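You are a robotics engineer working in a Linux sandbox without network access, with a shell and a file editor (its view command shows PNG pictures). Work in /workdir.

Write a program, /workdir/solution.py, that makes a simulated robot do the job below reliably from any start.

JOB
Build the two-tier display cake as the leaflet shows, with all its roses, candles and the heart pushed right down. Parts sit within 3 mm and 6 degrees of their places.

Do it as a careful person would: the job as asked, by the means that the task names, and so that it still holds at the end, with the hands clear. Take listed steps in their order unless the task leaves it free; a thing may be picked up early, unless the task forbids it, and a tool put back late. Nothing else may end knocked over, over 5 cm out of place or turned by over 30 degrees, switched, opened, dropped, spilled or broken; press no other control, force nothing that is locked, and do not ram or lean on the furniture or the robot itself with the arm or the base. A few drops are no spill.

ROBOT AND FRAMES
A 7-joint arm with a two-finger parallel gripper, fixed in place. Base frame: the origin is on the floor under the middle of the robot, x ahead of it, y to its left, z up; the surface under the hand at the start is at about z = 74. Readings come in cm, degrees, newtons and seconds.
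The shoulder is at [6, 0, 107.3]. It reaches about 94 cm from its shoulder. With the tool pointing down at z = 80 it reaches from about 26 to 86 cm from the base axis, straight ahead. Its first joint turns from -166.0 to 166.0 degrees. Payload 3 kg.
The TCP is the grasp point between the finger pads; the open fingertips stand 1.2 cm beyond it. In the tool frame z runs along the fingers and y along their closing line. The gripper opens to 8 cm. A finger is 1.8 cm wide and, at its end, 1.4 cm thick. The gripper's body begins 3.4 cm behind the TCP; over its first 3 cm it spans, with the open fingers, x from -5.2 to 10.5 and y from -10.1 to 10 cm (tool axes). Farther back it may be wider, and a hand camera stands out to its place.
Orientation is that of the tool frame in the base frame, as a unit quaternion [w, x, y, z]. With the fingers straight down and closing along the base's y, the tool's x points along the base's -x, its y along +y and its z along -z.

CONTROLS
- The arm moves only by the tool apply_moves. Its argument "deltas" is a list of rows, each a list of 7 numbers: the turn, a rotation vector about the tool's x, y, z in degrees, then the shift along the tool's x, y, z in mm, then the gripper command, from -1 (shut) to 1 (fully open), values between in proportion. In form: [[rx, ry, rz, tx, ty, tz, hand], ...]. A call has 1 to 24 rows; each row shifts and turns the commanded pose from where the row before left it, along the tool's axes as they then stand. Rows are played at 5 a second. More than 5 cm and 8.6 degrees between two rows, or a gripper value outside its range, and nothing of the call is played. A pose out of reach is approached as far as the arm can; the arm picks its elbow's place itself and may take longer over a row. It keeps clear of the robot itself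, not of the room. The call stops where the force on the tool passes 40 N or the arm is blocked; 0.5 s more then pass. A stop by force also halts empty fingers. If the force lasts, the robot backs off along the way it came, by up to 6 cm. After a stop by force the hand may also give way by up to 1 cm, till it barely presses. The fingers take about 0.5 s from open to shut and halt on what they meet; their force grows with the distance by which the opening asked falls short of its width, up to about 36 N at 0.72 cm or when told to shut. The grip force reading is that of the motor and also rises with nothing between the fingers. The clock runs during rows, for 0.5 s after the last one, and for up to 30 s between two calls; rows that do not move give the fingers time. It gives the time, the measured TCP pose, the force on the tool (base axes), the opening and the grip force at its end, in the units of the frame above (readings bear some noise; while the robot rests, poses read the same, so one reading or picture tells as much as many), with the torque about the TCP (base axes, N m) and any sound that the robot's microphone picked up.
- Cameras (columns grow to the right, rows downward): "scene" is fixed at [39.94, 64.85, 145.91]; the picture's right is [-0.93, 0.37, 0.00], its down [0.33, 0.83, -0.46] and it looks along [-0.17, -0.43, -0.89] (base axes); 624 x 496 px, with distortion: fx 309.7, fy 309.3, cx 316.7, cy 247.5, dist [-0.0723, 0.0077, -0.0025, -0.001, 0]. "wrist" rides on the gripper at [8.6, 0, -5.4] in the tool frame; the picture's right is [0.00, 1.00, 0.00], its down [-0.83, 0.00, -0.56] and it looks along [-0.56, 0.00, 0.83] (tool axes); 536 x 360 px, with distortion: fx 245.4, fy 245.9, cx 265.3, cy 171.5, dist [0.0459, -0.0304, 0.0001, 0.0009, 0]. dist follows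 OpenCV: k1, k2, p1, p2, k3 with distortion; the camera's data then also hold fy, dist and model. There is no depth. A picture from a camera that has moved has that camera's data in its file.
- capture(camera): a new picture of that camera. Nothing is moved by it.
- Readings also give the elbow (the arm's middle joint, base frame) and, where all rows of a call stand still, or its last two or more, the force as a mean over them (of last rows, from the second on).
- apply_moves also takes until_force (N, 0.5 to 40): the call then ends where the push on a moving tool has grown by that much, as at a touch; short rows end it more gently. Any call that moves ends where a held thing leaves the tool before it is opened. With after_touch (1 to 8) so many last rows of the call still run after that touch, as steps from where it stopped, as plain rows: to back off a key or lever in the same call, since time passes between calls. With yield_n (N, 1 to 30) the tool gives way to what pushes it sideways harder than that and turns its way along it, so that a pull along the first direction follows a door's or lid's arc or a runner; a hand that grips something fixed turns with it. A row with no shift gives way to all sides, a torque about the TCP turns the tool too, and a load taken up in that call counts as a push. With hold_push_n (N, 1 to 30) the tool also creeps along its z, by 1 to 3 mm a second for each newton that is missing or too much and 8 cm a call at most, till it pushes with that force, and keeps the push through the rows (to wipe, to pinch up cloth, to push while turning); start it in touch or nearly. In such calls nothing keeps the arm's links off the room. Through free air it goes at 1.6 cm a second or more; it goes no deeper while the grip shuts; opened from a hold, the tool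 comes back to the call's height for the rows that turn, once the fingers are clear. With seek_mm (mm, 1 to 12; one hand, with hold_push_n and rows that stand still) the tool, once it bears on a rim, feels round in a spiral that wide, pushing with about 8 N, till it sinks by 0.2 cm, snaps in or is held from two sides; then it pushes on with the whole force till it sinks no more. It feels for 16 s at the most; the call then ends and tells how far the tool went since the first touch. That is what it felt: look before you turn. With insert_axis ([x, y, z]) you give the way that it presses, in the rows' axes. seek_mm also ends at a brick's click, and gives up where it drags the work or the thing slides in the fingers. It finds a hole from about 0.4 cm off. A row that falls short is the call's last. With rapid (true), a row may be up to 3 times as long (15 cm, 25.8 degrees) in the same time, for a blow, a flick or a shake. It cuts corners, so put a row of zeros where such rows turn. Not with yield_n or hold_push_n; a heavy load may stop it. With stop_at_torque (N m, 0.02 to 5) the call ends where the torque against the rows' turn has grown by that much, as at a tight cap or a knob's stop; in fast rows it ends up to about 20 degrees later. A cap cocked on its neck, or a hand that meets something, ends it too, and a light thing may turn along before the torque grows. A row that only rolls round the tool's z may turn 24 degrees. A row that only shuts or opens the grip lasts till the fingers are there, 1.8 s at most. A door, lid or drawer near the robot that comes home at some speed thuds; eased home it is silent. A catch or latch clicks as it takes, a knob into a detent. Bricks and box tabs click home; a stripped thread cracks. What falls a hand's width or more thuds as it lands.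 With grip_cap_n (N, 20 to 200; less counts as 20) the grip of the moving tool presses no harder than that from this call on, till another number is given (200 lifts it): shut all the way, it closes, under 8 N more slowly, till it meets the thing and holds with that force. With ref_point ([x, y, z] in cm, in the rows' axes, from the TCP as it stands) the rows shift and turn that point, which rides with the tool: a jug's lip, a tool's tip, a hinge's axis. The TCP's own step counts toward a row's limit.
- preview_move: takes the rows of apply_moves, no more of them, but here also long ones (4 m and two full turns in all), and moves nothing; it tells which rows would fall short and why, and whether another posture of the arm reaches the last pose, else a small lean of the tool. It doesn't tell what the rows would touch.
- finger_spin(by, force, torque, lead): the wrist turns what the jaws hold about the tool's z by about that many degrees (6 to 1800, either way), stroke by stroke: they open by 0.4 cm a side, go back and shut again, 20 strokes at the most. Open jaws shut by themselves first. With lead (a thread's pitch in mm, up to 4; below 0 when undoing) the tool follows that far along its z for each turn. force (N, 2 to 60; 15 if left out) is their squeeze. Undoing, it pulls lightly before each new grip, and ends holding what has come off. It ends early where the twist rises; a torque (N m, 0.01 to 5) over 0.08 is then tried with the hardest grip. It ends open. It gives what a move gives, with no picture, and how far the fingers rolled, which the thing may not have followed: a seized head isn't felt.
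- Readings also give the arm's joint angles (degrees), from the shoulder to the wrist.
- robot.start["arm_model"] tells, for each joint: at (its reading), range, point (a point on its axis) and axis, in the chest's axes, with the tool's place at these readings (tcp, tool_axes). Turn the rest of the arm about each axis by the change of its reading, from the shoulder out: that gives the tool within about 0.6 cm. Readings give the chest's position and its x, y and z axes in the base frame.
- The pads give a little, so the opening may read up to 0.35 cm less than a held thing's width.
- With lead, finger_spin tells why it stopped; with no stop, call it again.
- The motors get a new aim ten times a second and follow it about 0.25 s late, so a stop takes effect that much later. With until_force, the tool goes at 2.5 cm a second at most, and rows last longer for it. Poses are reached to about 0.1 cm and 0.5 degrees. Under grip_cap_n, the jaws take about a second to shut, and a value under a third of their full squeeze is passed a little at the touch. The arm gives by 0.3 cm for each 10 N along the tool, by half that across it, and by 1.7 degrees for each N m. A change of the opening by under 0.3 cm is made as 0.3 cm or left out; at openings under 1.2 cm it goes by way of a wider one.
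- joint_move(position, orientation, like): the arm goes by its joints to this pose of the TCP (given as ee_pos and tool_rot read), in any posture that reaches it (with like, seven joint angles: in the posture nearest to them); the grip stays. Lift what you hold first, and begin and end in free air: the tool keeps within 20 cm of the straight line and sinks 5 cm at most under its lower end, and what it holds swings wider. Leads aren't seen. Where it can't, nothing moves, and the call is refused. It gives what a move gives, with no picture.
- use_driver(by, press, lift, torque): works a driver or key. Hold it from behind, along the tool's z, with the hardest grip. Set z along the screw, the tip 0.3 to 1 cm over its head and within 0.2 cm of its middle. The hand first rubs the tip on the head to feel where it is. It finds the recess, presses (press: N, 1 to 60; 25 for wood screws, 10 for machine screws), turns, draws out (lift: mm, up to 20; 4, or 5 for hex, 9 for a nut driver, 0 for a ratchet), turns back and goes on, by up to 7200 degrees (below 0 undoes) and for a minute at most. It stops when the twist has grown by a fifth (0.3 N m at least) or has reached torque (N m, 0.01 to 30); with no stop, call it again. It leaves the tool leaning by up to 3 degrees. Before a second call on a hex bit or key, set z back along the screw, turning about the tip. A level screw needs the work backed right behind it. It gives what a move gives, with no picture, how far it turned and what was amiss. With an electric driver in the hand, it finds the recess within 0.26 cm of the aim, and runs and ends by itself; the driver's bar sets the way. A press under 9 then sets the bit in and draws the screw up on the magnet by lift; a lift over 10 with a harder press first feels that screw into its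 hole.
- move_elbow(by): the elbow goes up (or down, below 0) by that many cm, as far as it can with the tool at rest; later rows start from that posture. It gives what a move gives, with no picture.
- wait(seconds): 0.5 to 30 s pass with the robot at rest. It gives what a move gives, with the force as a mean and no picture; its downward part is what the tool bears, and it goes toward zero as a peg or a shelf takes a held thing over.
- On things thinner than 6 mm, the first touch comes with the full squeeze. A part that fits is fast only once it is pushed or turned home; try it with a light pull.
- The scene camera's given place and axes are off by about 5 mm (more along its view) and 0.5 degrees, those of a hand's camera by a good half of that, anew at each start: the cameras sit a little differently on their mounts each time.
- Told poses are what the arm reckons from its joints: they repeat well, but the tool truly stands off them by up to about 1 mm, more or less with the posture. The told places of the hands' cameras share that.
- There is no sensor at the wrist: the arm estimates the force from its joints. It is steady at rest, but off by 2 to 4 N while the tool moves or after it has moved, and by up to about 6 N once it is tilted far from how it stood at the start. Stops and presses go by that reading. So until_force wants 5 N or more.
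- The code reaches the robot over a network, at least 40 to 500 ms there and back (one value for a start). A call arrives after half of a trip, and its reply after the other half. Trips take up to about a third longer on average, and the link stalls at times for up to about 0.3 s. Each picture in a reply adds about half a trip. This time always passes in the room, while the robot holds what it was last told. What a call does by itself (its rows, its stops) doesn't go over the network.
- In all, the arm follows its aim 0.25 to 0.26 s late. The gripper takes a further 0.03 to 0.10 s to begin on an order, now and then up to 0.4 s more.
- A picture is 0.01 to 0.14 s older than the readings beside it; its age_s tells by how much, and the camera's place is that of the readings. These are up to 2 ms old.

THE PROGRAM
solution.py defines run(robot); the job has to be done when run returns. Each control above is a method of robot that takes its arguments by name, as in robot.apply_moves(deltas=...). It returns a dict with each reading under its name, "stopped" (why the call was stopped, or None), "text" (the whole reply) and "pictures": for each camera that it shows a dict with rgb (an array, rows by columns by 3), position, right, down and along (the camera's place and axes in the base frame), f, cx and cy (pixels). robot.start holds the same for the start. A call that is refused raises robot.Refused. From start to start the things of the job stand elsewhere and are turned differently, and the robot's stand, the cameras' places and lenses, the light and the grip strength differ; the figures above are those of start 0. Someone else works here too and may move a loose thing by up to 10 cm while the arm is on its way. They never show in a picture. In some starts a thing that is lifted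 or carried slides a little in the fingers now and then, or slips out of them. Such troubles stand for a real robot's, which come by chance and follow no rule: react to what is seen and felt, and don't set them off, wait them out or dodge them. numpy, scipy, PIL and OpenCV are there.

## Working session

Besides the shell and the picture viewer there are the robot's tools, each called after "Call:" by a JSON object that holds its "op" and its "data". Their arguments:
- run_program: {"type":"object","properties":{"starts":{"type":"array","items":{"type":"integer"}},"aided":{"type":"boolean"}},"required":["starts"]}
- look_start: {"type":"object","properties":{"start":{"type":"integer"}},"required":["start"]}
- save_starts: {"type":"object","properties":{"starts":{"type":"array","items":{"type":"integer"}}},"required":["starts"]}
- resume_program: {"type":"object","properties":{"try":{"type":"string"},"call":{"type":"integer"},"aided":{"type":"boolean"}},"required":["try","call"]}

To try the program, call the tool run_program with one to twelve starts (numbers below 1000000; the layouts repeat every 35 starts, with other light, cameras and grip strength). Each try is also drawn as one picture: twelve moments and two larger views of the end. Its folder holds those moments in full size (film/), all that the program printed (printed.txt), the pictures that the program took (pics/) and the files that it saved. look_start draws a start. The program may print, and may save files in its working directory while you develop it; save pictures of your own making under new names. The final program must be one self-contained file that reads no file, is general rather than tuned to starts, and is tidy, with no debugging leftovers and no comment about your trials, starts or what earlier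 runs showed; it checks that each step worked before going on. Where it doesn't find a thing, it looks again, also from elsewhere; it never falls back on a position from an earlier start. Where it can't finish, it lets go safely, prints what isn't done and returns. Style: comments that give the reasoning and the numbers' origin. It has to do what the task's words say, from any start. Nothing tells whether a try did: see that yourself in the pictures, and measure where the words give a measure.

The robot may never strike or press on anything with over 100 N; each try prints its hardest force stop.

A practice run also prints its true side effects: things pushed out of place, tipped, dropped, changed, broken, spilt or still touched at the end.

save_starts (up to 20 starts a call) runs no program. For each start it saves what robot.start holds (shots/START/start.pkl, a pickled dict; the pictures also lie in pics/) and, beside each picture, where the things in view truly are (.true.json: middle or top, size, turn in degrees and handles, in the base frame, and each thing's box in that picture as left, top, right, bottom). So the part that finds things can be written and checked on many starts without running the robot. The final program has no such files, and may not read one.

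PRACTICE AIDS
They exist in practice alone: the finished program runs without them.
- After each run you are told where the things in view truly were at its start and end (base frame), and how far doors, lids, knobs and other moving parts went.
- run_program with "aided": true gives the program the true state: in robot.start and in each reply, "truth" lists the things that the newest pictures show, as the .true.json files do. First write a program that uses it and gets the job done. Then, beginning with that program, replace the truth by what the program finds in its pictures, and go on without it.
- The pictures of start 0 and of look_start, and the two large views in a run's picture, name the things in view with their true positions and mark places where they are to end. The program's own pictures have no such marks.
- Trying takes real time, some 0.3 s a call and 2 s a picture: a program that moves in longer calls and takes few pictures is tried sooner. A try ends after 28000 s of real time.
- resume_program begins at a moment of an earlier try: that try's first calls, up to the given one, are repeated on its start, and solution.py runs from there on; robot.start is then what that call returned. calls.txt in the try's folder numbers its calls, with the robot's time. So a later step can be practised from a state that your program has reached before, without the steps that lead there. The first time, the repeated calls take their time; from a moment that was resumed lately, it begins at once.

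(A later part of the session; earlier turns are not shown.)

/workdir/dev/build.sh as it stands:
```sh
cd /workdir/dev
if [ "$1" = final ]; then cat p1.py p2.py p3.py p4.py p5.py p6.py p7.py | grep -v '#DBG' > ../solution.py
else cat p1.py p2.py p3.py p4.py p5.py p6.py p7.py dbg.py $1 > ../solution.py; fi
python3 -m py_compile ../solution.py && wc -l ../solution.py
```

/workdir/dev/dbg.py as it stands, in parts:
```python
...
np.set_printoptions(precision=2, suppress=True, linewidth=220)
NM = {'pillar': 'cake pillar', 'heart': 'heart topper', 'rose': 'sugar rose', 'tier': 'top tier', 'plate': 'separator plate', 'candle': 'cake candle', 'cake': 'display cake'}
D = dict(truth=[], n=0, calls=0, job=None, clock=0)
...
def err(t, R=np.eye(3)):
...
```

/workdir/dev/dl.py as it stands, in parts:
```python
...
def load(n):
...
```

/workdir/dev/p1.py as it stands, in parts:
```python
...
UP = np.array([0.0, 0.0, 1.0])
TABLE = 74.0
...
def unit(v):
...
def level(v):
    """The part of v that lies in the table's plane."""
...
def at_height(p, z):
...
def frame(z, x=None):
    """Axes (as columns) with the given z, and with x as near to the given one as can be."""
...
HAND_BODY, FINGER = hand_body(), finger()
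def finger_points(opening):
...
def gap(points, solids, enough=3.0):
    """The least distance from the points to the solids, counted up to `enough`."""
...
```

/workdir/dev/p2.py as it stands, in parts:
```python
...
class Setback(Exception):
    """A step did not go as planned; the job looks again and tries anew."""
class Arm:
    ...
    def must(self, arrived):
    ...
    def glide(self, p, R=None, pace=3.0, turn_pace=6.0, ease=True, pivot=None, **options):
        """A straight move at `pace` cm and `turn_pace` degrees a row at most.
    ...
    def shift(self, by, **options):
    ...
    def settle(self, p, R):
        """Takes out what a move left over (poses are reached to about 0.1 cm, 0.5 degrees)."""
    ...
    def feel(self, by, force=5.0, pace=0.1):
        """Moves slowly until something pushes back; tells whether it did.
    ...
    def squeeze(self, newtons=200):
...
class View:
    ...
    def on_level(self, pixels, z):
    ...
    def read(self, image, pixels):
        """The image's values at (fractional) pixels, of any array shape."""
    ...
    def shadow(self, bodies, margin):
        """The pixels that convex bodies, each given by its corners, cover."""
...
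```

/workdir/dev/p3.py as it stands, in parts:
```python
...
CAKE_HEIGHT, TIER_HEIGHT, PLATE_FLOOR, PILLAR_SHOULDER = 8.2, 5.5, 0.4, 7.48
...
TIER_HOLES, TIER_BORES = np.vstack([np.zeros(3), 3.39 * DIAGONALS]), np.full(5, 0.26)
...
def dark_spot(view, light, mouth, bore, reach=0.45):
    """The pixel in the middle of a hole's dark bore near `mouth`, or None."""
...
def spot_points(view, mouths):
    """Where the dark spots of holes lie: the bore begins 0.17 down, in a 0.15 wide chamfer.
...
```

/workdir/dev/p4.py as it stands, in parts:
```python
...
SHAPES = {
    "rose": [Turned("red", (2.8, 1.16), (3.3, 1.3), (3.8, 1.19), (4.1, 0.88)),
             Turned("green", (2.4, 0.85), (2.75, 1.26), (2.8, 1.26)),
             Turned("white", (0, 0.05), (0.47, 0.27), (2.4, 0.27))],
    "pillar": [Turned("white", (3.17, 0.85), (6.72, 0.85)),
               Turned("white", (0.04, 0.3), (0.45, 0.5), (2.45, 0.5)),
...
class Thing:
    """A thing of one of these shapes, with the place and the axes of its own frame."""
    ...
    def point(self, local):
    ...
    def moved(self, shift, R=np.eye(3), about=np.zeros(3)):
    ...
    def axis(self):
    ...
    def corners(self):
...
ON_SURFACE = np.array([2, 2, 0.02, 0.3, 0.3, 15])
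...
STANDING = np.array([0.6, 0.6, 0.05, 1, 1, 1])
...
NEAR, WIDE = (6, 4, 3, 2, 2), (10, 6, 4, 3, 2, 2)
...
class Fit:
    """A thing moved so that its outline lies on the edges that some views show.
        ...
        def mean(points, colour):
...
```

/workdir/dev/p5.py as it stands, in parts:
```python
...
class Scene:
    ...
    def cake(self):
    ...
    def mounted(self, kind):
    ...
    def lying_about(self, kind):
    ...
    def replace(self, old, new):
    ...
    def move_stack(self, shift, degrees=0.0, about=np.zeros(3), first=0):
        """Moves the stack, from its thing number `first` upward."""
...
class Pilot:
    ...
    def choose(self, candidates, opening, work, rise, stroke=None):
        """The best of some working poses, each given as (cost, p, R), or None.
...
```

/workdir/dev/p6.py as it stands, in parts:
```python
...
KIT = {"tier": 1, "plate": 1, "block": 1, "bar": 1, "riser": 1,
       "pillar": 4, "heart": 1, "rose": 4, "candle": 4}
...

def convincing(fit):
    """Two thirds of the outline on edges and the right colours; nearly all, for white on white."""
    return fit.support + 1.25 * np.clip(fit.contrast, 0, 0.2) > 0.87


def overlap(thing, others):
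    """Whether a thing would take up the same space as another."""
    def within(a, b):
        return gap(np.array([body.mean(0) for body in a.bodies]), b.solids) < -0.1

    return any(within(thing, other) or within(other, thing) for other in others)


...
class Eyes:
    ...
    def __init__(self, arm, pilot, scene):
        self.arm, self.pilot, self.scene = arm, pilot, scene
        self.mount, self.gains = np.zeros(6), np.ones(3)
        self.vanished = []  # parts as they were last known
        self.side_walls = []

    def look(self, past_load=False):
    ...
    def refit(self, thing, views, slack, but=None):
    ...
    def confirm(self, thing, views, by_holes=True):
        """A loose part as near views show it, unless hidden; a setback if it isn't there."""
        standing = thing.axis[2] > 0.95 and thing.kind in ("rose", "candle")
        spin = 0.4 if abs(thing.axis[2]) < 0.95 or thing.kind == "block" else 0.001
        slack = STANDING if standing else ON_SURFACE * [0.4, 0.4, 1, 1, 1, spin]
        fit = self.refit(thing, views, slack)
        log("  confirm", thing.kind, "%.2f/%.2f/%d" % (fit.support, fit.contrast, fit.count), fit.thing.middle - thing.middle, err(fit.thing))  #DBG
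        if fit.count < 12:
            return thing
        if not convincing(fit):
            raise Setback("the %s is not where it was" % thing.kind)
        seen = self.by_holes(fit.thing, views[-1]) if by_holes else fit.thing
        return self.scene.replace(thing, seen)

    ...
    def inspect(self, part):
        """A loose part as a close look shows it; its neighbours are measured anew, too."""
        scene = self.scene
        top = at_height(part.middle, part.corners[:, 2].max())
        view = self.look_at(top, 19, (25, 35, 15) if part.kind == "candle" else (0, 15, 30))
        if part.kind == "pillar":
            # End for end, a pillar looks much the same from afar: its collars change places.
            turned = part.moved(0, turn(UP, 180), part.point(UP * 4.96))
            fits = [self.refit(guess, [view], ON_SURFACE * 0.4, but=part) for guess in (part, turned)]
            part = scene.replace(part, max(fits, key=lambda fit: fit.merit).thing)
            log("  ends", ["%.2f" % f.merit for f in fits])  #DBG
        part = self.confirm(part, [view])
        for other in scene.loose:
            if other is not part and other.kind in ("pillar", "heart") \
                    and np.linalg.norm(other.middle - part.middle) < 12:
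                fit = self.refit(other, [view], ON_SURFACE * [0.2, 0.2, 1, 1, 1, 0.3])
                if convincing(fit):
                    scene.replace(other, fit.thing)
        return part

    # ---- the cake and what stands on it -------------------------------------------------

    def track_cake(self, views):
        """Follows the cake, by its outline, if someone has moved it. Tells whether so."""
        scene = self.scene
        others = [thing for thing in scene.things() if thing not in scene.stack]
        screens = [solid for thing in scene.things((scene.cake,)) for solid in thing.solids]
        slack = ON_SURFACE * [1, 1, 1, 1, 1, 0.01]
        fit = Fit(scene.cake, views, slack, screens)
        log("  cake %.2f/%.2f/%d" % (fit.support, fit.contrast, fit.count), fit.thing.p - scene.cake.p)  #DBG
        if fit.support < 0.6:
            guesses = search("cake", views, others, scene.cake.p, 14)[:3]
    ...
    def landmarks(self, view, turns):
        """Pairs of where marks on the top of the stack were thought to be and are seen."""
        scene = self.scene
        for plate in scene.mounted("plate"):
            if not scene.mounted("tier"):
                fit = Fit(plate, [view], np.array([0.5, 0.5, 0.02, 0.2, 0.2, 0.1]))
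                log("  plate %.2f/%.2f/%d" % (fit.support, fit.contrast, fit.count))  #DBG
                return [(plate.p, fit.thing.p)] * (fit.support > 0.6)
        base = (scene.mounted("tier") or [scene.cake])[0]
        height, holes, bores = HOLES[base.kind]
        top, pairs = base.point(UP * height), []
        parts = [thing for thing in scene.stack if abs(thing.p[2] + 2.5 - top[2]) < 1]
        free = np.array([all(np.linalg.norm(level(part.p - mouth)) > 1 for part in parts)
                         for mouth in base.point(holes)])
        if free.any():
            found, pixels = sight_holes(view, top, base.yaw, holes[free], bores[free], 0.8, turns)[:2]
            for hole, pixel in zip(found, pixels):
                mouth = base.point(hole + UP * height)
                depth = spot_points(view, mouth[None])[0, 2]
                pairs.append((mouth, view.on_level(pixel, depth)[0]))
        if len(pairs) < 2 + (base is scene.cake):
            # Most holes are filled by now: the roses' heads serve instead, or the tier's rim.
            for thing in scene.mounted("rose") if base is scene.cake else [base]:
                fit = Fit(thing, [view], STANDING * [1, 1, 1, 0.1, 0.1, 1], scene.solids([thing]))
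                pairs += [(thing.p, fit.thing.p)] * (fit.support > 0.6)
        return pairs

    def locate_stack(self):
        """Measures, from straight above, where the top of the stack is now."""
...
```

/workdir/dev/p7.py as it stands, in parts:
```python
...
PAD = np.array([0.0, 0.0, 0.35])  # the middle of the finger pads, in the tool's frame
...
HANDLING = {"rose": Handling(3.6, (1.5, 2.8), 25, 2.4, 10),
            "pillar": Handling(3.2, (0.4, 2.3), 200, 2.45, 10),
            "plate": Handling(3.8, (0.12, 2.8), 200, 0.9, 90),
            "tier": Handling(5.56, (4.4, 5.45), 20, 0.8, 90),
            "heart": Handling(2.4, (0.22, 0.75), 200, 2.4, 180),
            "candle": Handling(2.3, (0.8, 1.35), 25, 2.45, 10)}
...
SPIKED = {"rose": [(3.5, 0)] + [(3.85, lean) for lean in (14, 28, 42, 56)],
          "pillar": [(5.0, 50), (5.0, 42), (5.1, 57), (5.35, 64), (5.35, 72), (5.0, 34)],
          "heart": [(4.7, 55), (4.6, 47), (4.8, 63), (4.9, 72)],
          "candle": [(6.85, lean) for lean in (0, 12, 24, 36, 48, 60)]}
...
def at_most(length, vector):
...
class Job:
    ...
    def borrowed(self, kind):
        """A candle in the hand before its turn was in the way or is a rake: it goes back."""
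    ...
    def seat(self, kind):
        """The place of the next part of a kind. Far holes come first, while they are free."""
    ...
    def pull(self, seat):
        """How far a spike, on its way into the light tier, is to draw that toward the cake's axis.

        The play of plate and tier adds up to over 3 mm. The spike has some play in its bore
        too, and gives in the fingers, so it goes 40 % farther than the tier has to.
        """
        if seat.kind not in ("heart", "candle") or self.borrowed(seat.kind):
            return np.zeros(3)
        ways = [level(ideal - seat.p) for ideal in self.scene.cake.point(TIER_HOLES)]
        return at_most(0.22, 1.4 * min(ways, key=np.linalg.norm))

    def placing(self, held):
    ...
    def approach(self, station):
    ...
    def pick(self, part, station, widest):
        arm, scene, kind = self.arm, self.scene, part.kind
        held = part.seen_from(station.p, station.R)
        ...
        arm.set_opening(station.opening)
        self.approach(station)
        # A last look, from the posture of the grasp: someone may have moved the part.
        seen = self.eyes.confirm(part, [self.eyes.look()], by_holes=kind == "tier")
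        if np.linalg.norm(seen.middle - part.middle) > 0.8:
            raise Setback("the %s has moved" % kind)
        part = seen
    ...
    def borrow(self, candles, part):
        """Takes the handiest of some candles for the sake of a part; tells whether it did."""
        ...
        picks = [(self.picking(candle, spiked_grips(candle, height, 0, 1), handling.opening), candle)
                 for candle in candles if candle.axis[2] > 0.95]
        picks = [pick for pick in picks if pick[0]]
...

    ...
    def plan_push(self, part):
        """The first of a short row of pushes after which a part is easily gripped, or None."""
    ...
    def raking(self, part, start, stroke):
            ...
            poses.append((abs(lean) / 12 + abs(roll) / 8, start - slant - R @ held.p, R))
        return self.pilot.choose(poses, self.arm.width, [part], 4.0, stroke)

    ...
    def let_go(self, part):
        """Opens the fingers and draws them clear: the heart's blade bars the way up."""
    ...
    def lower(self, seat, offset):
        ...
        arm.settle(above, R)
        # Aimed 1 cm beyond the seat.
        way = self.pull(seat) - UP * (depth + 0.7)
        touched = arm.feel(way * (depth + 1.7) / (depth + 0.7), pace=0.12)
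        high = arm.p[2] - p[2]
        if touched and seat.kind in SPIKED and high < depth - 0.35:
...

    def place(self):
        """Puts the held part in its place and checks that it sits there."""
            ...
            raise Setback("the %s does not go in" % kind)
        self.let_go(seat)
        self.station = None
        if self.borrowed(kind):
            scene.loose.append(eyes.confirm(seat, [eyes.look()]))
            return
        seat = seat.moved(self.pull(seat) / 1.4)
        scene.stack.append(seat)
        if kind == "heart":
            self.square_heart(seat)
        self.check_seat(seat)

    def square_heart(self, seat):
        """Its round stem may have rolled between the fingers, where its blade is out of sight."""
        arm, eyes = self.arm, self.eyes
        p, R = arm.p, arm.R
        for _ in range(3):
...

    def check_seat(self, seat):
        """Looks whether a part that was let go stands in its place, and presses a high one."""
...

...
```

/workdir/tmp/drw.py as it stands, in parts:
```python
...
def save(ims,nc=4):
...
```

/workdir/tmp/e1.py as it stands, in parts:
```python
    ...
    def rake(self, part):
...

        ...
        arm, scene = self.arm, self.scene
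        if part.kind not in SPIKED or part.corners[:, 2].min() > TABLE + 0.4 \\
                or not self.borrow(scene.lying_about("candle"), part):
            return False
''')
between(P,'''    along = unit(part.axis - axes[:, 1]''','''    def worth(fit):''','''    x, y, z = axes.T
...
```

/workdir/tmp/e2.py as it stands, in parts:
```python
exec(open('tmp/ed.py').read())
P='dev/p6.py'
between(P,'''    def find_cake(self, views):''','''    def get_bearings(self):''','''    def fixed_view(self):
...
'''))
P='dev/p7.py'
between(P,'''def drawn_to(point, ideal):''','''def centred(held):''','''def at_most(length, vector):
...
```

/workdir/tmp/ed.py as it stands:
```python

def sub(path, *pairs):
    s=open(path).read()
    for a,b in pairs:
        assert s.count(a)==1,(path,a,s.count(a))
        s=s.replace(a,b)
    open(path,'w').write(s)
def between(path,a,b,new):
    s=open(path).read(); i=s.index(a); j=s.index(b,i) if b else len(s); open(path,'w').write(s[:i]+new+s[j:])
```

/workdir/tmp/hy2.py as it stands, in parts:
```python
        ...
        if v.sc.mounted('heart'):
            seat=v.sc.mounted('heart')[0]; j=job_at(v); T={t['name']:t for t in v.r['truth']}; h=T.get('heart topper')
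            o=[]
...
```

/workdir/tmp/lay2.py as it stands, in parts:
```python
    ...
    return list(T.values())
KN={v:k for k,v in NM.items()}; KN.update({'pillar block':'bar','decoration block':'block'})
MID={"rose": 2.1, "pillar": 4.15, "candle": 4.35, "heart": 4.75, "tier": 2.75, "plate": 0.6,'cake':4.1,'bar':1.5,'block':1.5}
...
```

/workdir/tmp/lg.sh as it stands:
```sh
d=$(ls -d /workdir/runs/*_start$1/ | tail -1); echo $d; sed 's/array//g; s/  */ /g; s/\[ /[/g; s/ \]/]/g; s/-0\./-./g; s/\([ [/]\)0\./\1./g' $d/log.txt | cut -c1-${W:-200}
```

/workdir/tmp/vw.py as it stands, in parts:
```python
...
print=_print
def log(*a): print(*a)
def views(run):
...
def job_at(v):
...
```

```bash
cd /workdir; cat > tmp/sv.py <<'E'
exec(open('/workdir/tmp/vw.py').read().split("if __name__")[0])
def one(run):
    out=[]
    try: V=views(run)
    except Exception: return out
    st=[i for i,v in enumerate(V[:-1]) if v.held and v.held[0].kind in('heart','candle') and not V[i+1].held and len(V[i+1].sc.stack)>len(v.sc.stack)]
    for a,b in zip(st,st[1:]):
        i=a
        while V[i-1].held and np.linalg.norm(level(V[i-1].r['p']-V[a].r['p']))<1: i-=1
        if i!=a: continue
        v=V[i]; part=v.held[0]; R=v.r['R']; pad=v.r['p']+R@PAD; t0=v.sc.mounted('tier')[0]; t1=V[b].sc.mounted('tier')[0]; seat=V[a+1].sc.stack[-1]
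        k=np.argmin(np.linalg.norm(level(np.zeros(3))+ (t0.point(TIER_HOLES)-seat.p)[:,:2].dot(np.eye(2,3)),axis=1)); h=TIER_HOLES[k]+UP*TIER_HEIGHT
        obs=level(t1.point(h)-t0.point(h)); aim=level(seat.p-t0.point(h))
        sp=dark_spot(v,v.rgb.mean(2),t0.point(h),0.26)
        dh=level(v.on_level(sp,spot_points(v,t0.point(h)[None])[0,2])[0]-t0.point(h)) if sp is not None else np.full(3,np.nan)
        f=Fit(part,[v],np.array([0.12,0.12,0.02,1.2,1.2,0.1]),(),NEAR,np.eye(3),pad); dt=level(f.thing.p-part.p)
        ahead=unit(level(part.p-v.place)); F=np.array([ahead,np.cross(UP,ahead)])
        out.append((part.kind=='heart',f.support,*F@obs,*F@aim,*F@dh,*F@dt))
    return out
from multiprocessing import Pool
runs=[d.split('/')[-1] for d in sorted(glob.glob('/workdir/runs/03[4-9]_start*')+glob.glob('/workdir/runs/040_start*'))]
with Pool(2) as P: A=np.array([r for o in P.map(one,runs) for r in o],float)
np.save('/workdir/tmp/sv.npy',A)
E
OMP_NUM_THREADS=1 python3 tmp/sv.py; cat > tmp/sv2.py <<'E'
import numpy as np
np.set_printoptions(precision=3,suppress=True)
A=np.load('/workdir/tmp/sv.npy')
for k in (0,1):
    B=A[A[:,0]==k]; print('heart' if k else 'candle',len(B),'holes seen',np.isfinite(B[:,6]).sum(),'support<.7',(B[:,1]<.7).sum()); B=B[np.isfinite(B[:,6])&(B[:,1]>.7)]
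    obs,aim,dh,dt=B[:,2:4],B[:,4:6],B[:,6:8],B[:,8:10]
    for n,x in (('obs',obs),('dh',dh),('dt',dt),('obs-aim',obs-aim),('-dh',obs-aim+dh),('dt',obs-aim-dt),('both',obs-aim-dt+dh)): print('  %-8s'%n,x.mean(0),x.std(0),np.abs(x).max(0))
    for j in (0,1): X=np.column_stack([aim[:,j],dh[:,j],dt[:,j],np.ones(len(B))]); c=np.linalg.lstsq(X,obs[:,j],rcond=None)[0]; print('  fit',c,(obs[:,j]-X@c).std())
E
python3 tmp/sv2.py
```

```text
candle 77 holes seen 37 support<.7 1
  obs      [ 0.046 -0.001] [0.068 0.054] [0.2   0.113]
  dh       [-0.031 -0.022] [0.039 0.033] [0.128 0.094]
  dt       [ 0.006 -0.011] [0.058 0.046] [0.142 0.159]
  obs-aim  [ 0.034 -0.001] [0.057 0.049] [0.185 0.115]
  -dh      [ 0.003 -0.023] [0.061 0.056] [0.146 0.148]
  dt       [0.028 0.009] [0.072 0.073] [0.174 0.17 ]
  both     [-0.003 -0.013] [0.07  0.078] [0.218 0.161]
  fit [ 0.803 -0.315  0.226  0.025] 0.05214068769954548
  fit [ 0.448  0.238 -0.32   0.001] 0.0427030461475557
heart 25 holes seen 21 support<.7 1
  obs      [0.07  0.027] [0.092 0.083] [0.195 0.187]
  dh       [-0.007 -0.039] [0.088 0.035] [0.207 0.09 ]
  dt       [0.08  0.032] [0.066 0.033] [0.218 0.082]
  obs-aim  [0.059 0.006] [0.082 0.07 ] [0.209 0.137]
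  -dh      [ 0.052 -0.033] [0.098 0.079] [0.192 0.209]
  dt       [-0.021 -0.026] [0.117 0.085] [0.274 0.213]
  both     [-0.028 -0.065] [0.119 0.096] [0.239 0.268]
  fit [ 1.203 -0.306 -0.228  0.073] 0.07548764947328554
  fit [ 0.637 -0.16  -0.833  0.034] 0.0637213741812074
```

```bash
cd /workdir; cat > tmp/e3.py <<'E'
exec(open('tmp/ed.py').read())
P='dev/p7.py'
sub(P,('''        """How far a spike, on its way into the light tier, is to draw that toward the cake's axis.

        The play of plate and tier adds up to over 3 mm. The spike has some play in its bore
        too, and gives in the fingers, so it goes 40 % farther than the tier has to.
        """
''','''        """How far a spike, on its way into the light tier, is to draw that toward its ideal place.

        The play of the plate on its pegs and of the tier in its ring adds up to over 3 mm.
        """
'''),
('''        return at_most(0.22, 1.4 * min(ways, key=np.linalg.norm))
''','''        return at_most(0.25, min(ways, key=np.linalg.norm))
'''),
('''        # Aimed 1 cm beyond the seat.
        way = self.pull(seat) - UP * (depth + 0.7)
        touched = arm.feel(way * (depth + 1.7) / (depth + 0.7), pace=0.12)
''','''        pull = self.pull(seat)
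        touched = ((pull.any() and arm.feel(pull - UP * (depth + 0.2), pace=0.12))
                   or arm.feel(UP * (p[2] - 1 - arm.p[2]), pace=0.12))
'''),
('''        self.let_go(seat)
        self.station = None
        if self.borrowed(kind):
''','''        station = station._replace(p=arm.p, R=arm.R)
        self.let_go(seat)
        self.station = None
        if self.borrowed(kind):
'''),
('''        seat = seat.moved(self.pull(seat) / 1.4)
        scene.stack.append(seat)
        if kind == "heart":
            self.square_heart(seat)
        self.check_seat(seat)
''','''        scene.stack.append(seat)
        for tier in scene.mounted("tier"):
            scene.move_stack(self.pull(seat), first=scene.stack.index(tier))
        if kind == "heart":
            self.square_heart(scene.stack[-1])
        self.check_seat(scene.stack[-1])
        if len(scene.mounted("candle")) == KIT["candle"]:
            self.centre_tier(station)
'''),
('''    def check_seat(self, seat):''','''    def centre_tier(self, station):
        """Takes the last candle again, just as it was let go, if it drew the tier off centre."""
        arm, scene = self.arm, self.scene
        for _ in range(3):
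            self.eyes.locate_stack()
            candle = scene.stack[-1]
            pull = self.pull(candle)
            log("  centre", pull, scene.mounted("tier")[0].p - scene.cake.p, err(scene.mounted("tier")[0]), err(scene.cake))  #DBG
            if np.linalg.norm(pull) < 0.13 or np.linalg.norm(level(candle.p - station.p)) > 6:
                return
            self.approach(station)
            arm.must(arm.glide(station.p, station.R, pace=0.5, until_force=10))
            arm.settle(station.p, station.R)
            arm.squeeze(HANDLING["candle"].squeeze)
            arm.shift(pull, pace=0.1)
            station = station._replace(p=arm.p)
            self.let_go(candle)

    def check_seat(self, seat):'''))
sub('dev/p6.py',('''            # Most holes are filled by now: the roses' heads serve instead, or the tier's rim.
            for thing in scene.mounted("rose") if base is scene.cake else [base]:
''','''            # Most holes are filled by now: the roses serve instead, or the candles and the rim.
            for thing in scene.mounted("rose") if base is scene.cake else [base] + scene.mounted("candle"):
'''))
E
python3 tmp/e3.py && bash dev/build.sh && cat > tmp/q4.py <<'E'
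exec(open('/workdir/tmp/vw.py').read().split("if __name__")[0])
for run in ('040_start23','040_start21','040_start20','039_start13','040_start18','040_start25'):
    V=views(run); i=[i for i,v in enumerate(V) if v.held and len(v.sc.mounted('candle'))==3][0]; v=V[i]; j=job_at(v); t=v.sc.mounted('tier')[0]
    for k,c in enumerate(v.sc.stack):
        if c.kind=='candle': v.sc.stack[k]=Thing('candle',at_height(min(t.point(TIER_HOLES),key=lambda h:np.linalg.norm(level(h-c.p))),c.p[2]),c.R)
    hid=v.hidden.copy(); v.hidden|=v.shadow(v.held[0].bodies,5)
    print(run,[ (b-a)[:2] for a,b in j.eyes.landmarks(v,range(-4,5,2))])
V=views('041_start29'); v=V[80]; print(v.r['p'],v.r['w'],V[81].r['call'],[(t.kind,t.middle) for t in v.sc.loose if np.linalg.norm(level(t.middle-v.r['p']))<14])
E
OMP_NUM_THREADS=1 python3 tmp/q4.py | sed 's/array//g'; rm -f tmp/a.png; python3 tmp/vw.py 041_start29 "[79,80]" 1.2 2
```

```text
2602 ../solution.py
040_start23 [([ 0.11, -0.08]), ([ 0.09, -0.12]), ([-0.02, -0.08]), ([ 0.03, -0.09])]
040_start21 [([0.11, 0.16]), ([0.08, 0.19]), ([0.07, 0.11]), ([0.11, 0.12])]
040_start20 [([0.05, 0.02]), ([0.05, 0.04]), ([-0.03,  0.05]), ([ 0.01, -0.04])]
039_start13 [([-0.01,  0.03]), ([-0.11,  0.07]), ([-0.03,  0.07]), ([-0.06, -0.01])]
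040_start18 [([ 0.07, -0.08]), ([ 0.  , -0.11]), ([0.11, 0.01]), ([-0.05, -0.09])]
040_start25 [([ 0.08, -0.  ]), ([0.08, 0.01]), ([-0.03,  0.09]), ([ 0.09, -0.09])]
[55.46 25.34 80.85] 2.74 407 [('plate', ([64.31, 32.13, 77.6 ])), ('bar', ([49.6 , 26.52, 75.5 ])), ('riser', ([64.31, 32.13, 75.5 ])), ('pillar', ([55.77, 25.81, 75.15]))]
```

View /workdir/tmp/a.png

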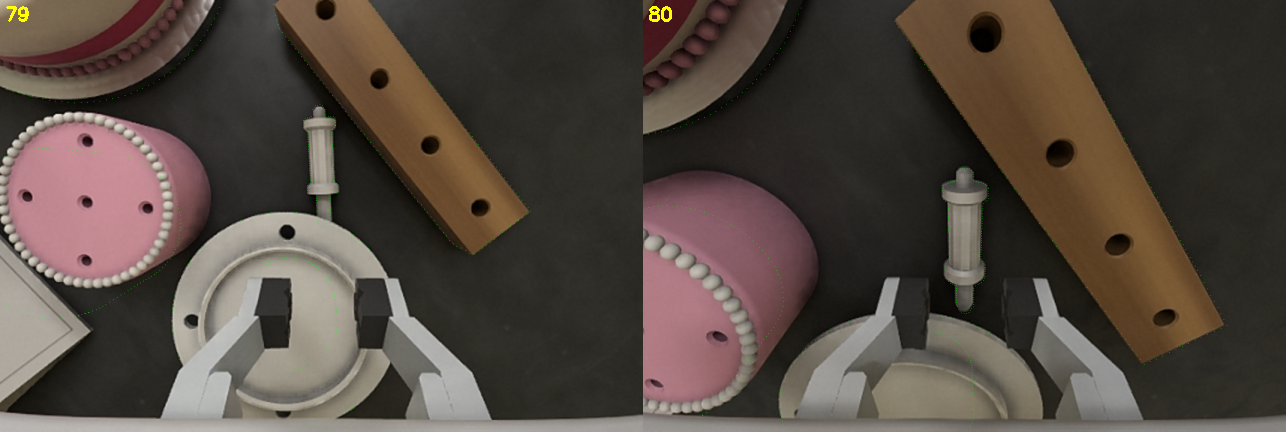

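```bash
cd /workdir; cat > tmp/q5.py <<'E'
exec(open('/workdir/tmp/vw.py').read().split("if __name__")[0])
NM.update(bar='pillar block',block='decoration block')
def one(run):
    V=views(run); out=[]
    for i,v in enumerate(V[:-2]):
        if not v.held and not V[i+1].held and V[i+2].held and V[i+2].held[0].kind in('pillar','heart'):
            j=job_at(v)
            for t in list(v.sc.loose):
                u=[u for u in v.r['truth'] if u['name']==NM.get(t.kind)]
                if t.kind in('plate','tier','bar','block') and u and np.linalg.norm(level(t.middle-V[i+1].r['p']))<20:
                    f=j.eyes.refit(t,[v],ON_SURFACE*[0.2,0.2,1,1,1,0.1]); c=np.array(u[0]['centre'])
                    out.append((('plate','tier','bar','block').index(t.kind),np.linalg.norm(level(t.middle-c)),np.linalg.norm(level(f.thing.middle-c)),convincing(f),f.count))
    return out
from multiprocessing import Pool
runs=[d.split('/')[-1] for d in sorted(glob.glob('/workdir/runs/04[01]_start*'))]
with Pool(2) as P: A=np.array([r for o in P.map(one,runs) for r in o],float)
for k in range(4):
    B=A[A[:,0]==k]; C=B[B[:,3]>0]; print(k,len(B),np.percentile(B[:,1],[50,90,100]),len(C),np.percentile(C[:,2],[50,90,100]), np.percentile(C[C[:,4]>80,2],[50,90,100]))
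v=views('041_start29')[80]
for t in v.sc.loose:
    u=[u for u in v.r['truth'] if u['name']==NM.get(t.kind)]
    if u and t.kind in('plate','tier','bar'): print(t.kind,t.middle-u[0]['centre'],[round(gap(pts@v.r['R'].T+v.r['p']-UP*h,t.solids),2) for pts in (HAND_BODY,finger_points(2.74)) for h in (3,4,4.5,5)])
E
OMP_NUM_THREADS=1 python3 tmp/q5.py; grep -n "^40[0-9] " runs/041_start29/calls.txt | head -8 | tr '\n' ' '
```

```text
0 8 [0.15 0.18 0.21] 7 [0.07 0.14 0.14] [0.1  0.14 0.14]
1 4 [0.14 0.18 0.2 ] 4 [0.07 0.11 0.12] [0.07 0.11 0.12]
2 40 [0.08 0.15 0.27] 40 [0.06 0.13 0.28] [0.06 0.11 0.17]
3 6 [0.08 0.18 0.22] 6 [0.08 0.11 0.12] [0.08 0.1  0.1 ]
tier [ 3.01 -0.07  0.25] [np.float64(1.98), np.float64(1.41), np.float64(1.17), np.float64(0.89), 3.0, 3.0, 3.0, 3.0]
plate [0.01 0.03 0.  ] [3.0, np.float64(2.06), np.float64(1.56), np.float64(1.06), np.float64(2.37), np.float64(2.08), np.float64(1.93), np.float64(1.81)]
bar [-0.    0.02  0.  ] [3.0, np.float64(2.75), np.float64(2.25), np.float64(1.75), np.float64(0.76), np.float64(0.76), np.float64(0.76), np.float64(0.63)]
400:400 819.5 s apply_moves 401:401 821.6 s apply_moves 402:402 822.8 s apply_moves 403:403 824.0 s apply_moves 404:404 827.1 s apply_moves 405:405 828.4 s apply_moves 406:406 830.4 s joint_move 407:407 830.5 s capture 
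```

```bash
cd /workdir; cat > tmp/q6.py <<'E'
exec(open('/workdir/tmp/vw.py').read().split("if __name__")[0])
V=views('041_start29'); last=None
for i,v in enumerate(V[:95]):
    u=[u for u in v.r['truth'] if u['name']=='top tier']; t=v.sc.lying_about('tier')
    s=(u and tuple(u[0]['centre']), t and tuple(np.round(t[0].middle,1)))
    if u and s!=last: print(i,v.r['call'],np.array(s[0]),np.array(s[1])); last=s
E
OMP_NUM_THREADS=1 python3 tmp/q6.py; bash tmp/lg.sh 29 | grep -E "raked|push plan|fetch pil|re-lay|set down|tier" | head -30 | cut -c1-170
```

```text
0 2 [70.3 18.8 76.7] []
10 23 [70.3 18.8 76.7] [70.3 18.7 77. ]
42 199 [67.3 18.8 76.7] [70.3 18.7 77. ]
81 407 [67.3 18.7 76.7] [70.3 18.7 77. ]
84 415 [67.3 18.7 76.7] [67.2 18.6 77. ]
 9/ 21 tier .32/.07 .95/.67 .95/.67 .25/.05 .21/.02 .23/.02
 9/ 21 survey missing {} [('tier', -17, 12, 3), ('plate', -30, 6, 4), ('block', 23, 2, 1), ('candle', 19, 8, 5), ('candle', 24, 7, 5), ('candle', 28, 1, 5), ('candle', 23
 29/131 fetch pillar [50. 1.43 .77 50.]
 34/159 fetch pillar [50. 1.97 50.]
 40/193 fetch pillar [12.44 14.27]
 41/195 re-lay inf 3.4
 42/214 set down [17.05 -16.83 1.23] tilt 89 cost 5.6
 45/223 fetch pillar [50. 2.8]
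 50/253 fetch pillar [14.2]
 56/289 fetch pillar [14.15]
 62/326 fetch pillar [14.11]
 65/343 push plan 1 2 [-23.9 -3.48 1.09]
 70/359 raked 8.0 cm (([-.17, .26, .06]), 13, ([-24.16, -3.65, 1.15]))
 70/359 push plan 1 13 [-23.82 -2.99 1.15]
 75/373 raked 2.5 cm (([.06, -.05, .]), -2, ([-23.78, -2.93, 1.15]))
 78/391 fetch pillar [10.6]
 79/394 re-lay inf 1.5
 83/412 tier .31/-.00
 83/412 tier .98/.75 .99/.75 .98/.75 .35/.16 .28/.03 .30/.08
 83/412 survey missing {} [('tier', -17, 9, 3), ('plate', -30, 6, 4), ('block', 23, 2, 1), ('candle', 24, 7, 5), ('candle', 28, 1, 5), ('candle', 29, 6, 5), ('candle', 23
 83/412 fetch pillar [11.65]
 84/415 re-lay inf 2.6
 85/433 set down [17.03 -16.94 1.26] tilt 89 cost 5.9
 88/442 fetch pillar [2.7]
101/514 fetch tier [.22]
102/516 confirm tier 1.00/.77/320 [.01 .11 .] e[-.04 -. .05] t0/0 y-1.7
104/525 confirm tier .98/.62/135 [.02 .08 .] e[-.03 .06 .05] t0/0 y-.4
```

```bash
cd /workdir; cat > tmp/q7.py <<'E'
exec(open('/workdir/tmp/vw.py').read().split("if __name__")[0])
NM.update(bar='pillar block',block='decoration block')
def one(run):
    try: V=views(run)
    except Exception: return [],[]
    out=[]; mv=[]; seen={}
    for i,v in enumerate(V):
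        for u in v.r['truth']:
            if u['name'] in ('top tier','separator plate','pillar block','decoration block','display cake','heart topper') and u['centre'][2]<78.3:
                c=np.array(u['centre']); o=seen.get(u['name'])
                if o is not None and np.linalg.norm(c-o)>1 and u['name']!='heart topper': mv.append('%s %d %s %s'%(run,i,u['name'],c-o))
                seen[u['name']]=c
    for i,v in enumerate(V[:-2]):
        if not v.held and not V[i+1].held and V[i+2].held:
          for w in (V[i],V[i+1]):
            j=job_at(w); tgt=V[i+1].r['p']
            for t in list(w.sc.loose):
                u=[u for u in w.r['truth'] if u['name']==NM.get(t.kind)]
                if t.kind!='riser' and u and 2.5<np.linalg.norm(level(t.middle-tgt))<22:
                    f=j.eyes.refit(t,[w],ON_SURFACE*[0.2,0.2,1,1,1,0.2]); e=min(np.linalg.norm(level(t.middle-x['centre'])) for x in u)
                    out.append((list(KIT).index(t.kind),e,f.support,f.contrast,f.count,np.linalg.norm(f.thing.middle-t.middle),int(run[1:3]),int(run.split('start')[1]),i+(w is not v)))
    return out,mv
from multiprocessing import Pool
runs=[d.split('/')[-1] for d in sorted(glob.glob('/workdir/runs/03[4-9]_start*')+glob.glob('/workdir/runs/04[01]_start*'))]
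with Pool(2) as P: R=P.map(one,runs)
print('\n'.join(m for _,mv in R for m in mv))
A=np.array([r for o,_ in R for r in o],float); np.save('/workdir/tmp/nb.npy',A)
for k,n in enumerate(KIT):
    B=A[(A[:,0]==k)&(A[:,4]>=40)]; G=B[B[:,1]<0.8]; M=B[B[:,1]>=0.8]
    if len(G): s=G[:,2]+1.25*np.clip(G[:,3],0,.2); print(n,len(G),np.percentile(s,[0,1,5,50]),'moved',np.round(M[:,2]+1.25*np.clip(M[:,3],0,.2),2)[:14])
E
OMP_NUM_THREADS=1 python3 tmp/q7.py
```

```text
041_start29 42 top tier [-3.  0.  0.]
tier 96 [0.8  0.96 1.09 1.23] moved []
plate 52 [0.65 0.73 0.94 1.22] moved []
block 550 [0.94 1.08 1.19 1.25] moved []
bar 166 [0.77 0.89 1.09 1.25] moved []
pillar 140 [0.5  0.98 1.1  1.24] moved []
heart 101 [0.9  0.92 0.97 1.17] moved []
rose 353 [0.72 0.86 0.95 1.22] moved []
candle 1370 [0.24 1.05 1.12 1.22] moved []
```

```bash
cd /workdir; cat > tmp/e4.py <<'E'
exec(open('tmp/ed.py').read())
P='dev/p6.py'
sub(P,('''def convincing(fit):
    """Two thirds of the outline on edges and the right colours; nearly all, for white on white."""
    return fit.support + 1.25 * np.clip(fit.contrast, 0, 0.2) > 0.87
''','''def convincing(fit, enough=0.87):
    """Two thirds of the outline on edges and the right colours; nearly all, for white on white."""
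    return fit.support + 1.25 * np.clip(fit.contrast, 0, 0.2) > enough
'''),
('''        part = self.confirm(part, [view])
        for other in scene.loose:
            if other is not part and other.kind in ("pillar", "heart") \\
                    and np.linalg.norm(other.middle - part.middle) < 12:
                fit = self.refit(other, [view], ON_SURFACE * [0.2, 0.2, 1, 1, 1, 0.3])
                if convincing(fit):
                    scene.replace(other, fit.thing)
        return part
''','''        part = self.confirm(part, [view])
        self.check_neighbours(part, view)
        return part

    def check_neighbours(self, part, view):
        """Measures the things within the hand's sweep anew; a setback if one has been moved."""
        for other in self.scene.loose:
            # The riser hides under the plate, and what stands in the block goes with that.
            if other is part or other.kind == "riser" or upright(other) \\
                    or dist(other.middle, part.middle) > 22:
                continue
            fit = self.refit(other, [view], ON_SURFACE * [0.2, 0.2, 1, 1, 1, 0.2])
            if fit.count < 40:
                continue
            if not convincing(fit, 0.6) or dist(fit.thing.middle, other.middle) > 1.5:
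                log("  neighbour", other.kind, "%.2f/%.2f/%d" % (fit.support, fit.contrast, fit.count), err(other))  #DBG
                raise Setback("the %s has been moved" % other.kind)
            if convincing(fit):
                self.scene.replace(other, fit.thing)
'''),
('''        """A loose part as a close look shows it; its neighbours are measured anew, too."""
''','''        """A loose part as a close look shows it."""
'''),
('''        standing = thing.axis[2] > 0.95 and thing.kind in ("rose", "candle")
''',''),
('''        slack = STANDING if standing else''','''        slack = STANDING if upright(thing) else'''),
('''def overlap(thing, others):''','''def upright(thing):
    return thing.kind in ("rose", "candle") and thing.axis[2] > 0.95


def overlap(thing, others):'''))
P='dev/p7.py'
sub(P,('''        seen = self.eyes.confirm(part, [self.eyes.look()], by_holes=kind == "tier")
''','''        view = self.eyes.look()
        seen = self.eyes.confirm(part, [view], by_holes=kind == "tier")
        self.eyes.check_neighbours(seen, view)
'''),
('''        # A last look, from the posture of the grasp: someone may have moved the part.
''','''        # A last look, from the posture of the grasp: someone may have moved something.
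'''),
('''                 for candle in candles if candle.axis[2] > 0.95]''','''                 for candle in filter(upright, candles)]'''),
('''        if part.kind not in SPIKED or part.corners[:, 2].min() > TABLE + 0.4 \\
                or not self.borrow(scene.lying_about("candle"), part):
            return False
''','''        if part.kind not in SPIKED or part.corners[:, 2].min() > TABLE + 0.4:
            return False
        # First in thought, with a candle held as it will be.
        scene.held = Thing("candle", PAD + UP * SPIKED["candle"][0][0], frame(-UP))
        helps = self.plan_push(part)
        scene.held = None
        if not helps or not self.borrow(scene.lying_about("candle"), part):
            return False
'''),
('''        return self.pilot.choose(poses, self.arm.width, [part], 4.0, stroke)''','''        return self.pilot.choose(poses, 2 * SHAPES["candle"][0].radius, [part], 4.0, stroke)'''))
E
python3 tmp/e4.py && bash dev/build.sh && cat > tmp/q8.py <<'E'
exec(open('/workdir/tmp/vw.py').read().split("if __name__")[0])
V=views('041_start29')
for i in (41,42,46,50,65,78,79,80):
    v=V[i]; j=job_at(v); t=v.sc.lying_about('tier')[0]; f=j.eyes.refit(t,[v],ON_SURFACE*[0.2,0.2,1,1,1,0.2]); print(i,'%.2f %.2f %d'%(f.support,f.contrast,f.count),f.thing.middle-t.middle,'%.0f'%np.linalg.norm(level(v.r['p']-t.p)))
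A=np.load('/workdir/tmp/nb.npy'); B=A[(A[:,4]>=40)&(A[:,0]<7)]; s=B[:,2]+1.25*np.clip(B[:,3],0,.2); print(B[(s<.7)|(B[:,5]>.6)])
E
OMP_NUM_THREADS=1 python3 tmp/q8.py
```

```text
2623 ../solution.py
41 0.93 0.65 138 [-0.01 -0.03 -0.  ] 9
42 0.11 0.02 139 [ 0.03 -0.2  -0.  ] 11
46 0.00 0.00 0 [0. 0. 0.] 39
50 0.00 0.00 0 [0. 0. 0.] 27
65 0.55 0.26 14 [-1.29 -0.31 -0.  ] 46
78 0.55 0.33 19 [-0.7  -0.22 -0.  ] 46
79 0.26 0.06 126 [-0.15 -0.46  0.  ] 16
80 0.23 0.03 81 [-0.53 -0.14 -0.  ] 16
[[ 3.    0.22  0.61  0.35 46.    0.96 35.    1.   88.  ]
 [ 5.    0.18  0.25  0.27 40.    0.3  38.    7.   35.  ]
 [ 1.    0.17  0.4   0.5  58.    0.2  40.   20.   45.  ]]
```

```bash
cd /workdir; python3 - <<'E'
exec(open('tmp/ed.py').read())
sub('dev/p6.py',('''            if fit.count < 40:
                continue
''','''            if fit.count < 40 or any(dist(other.middle, place) < 1 for place in self.doubted):
                continue
'''),('''                raise Setback("the %s has been moved" % other.kind)
''','''                self.doubted.append(other.middle)
                raise Setback("the %s has been moved" % other.kind)
'''),('''        self.side_walls = []
''','''        self.doubted = []  # places at which a neighbour was missed: one new survey settles each
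        self.side_walls = []
'''))
E
bash dev/build.sh
```

```text
2625 ../solution.py
```

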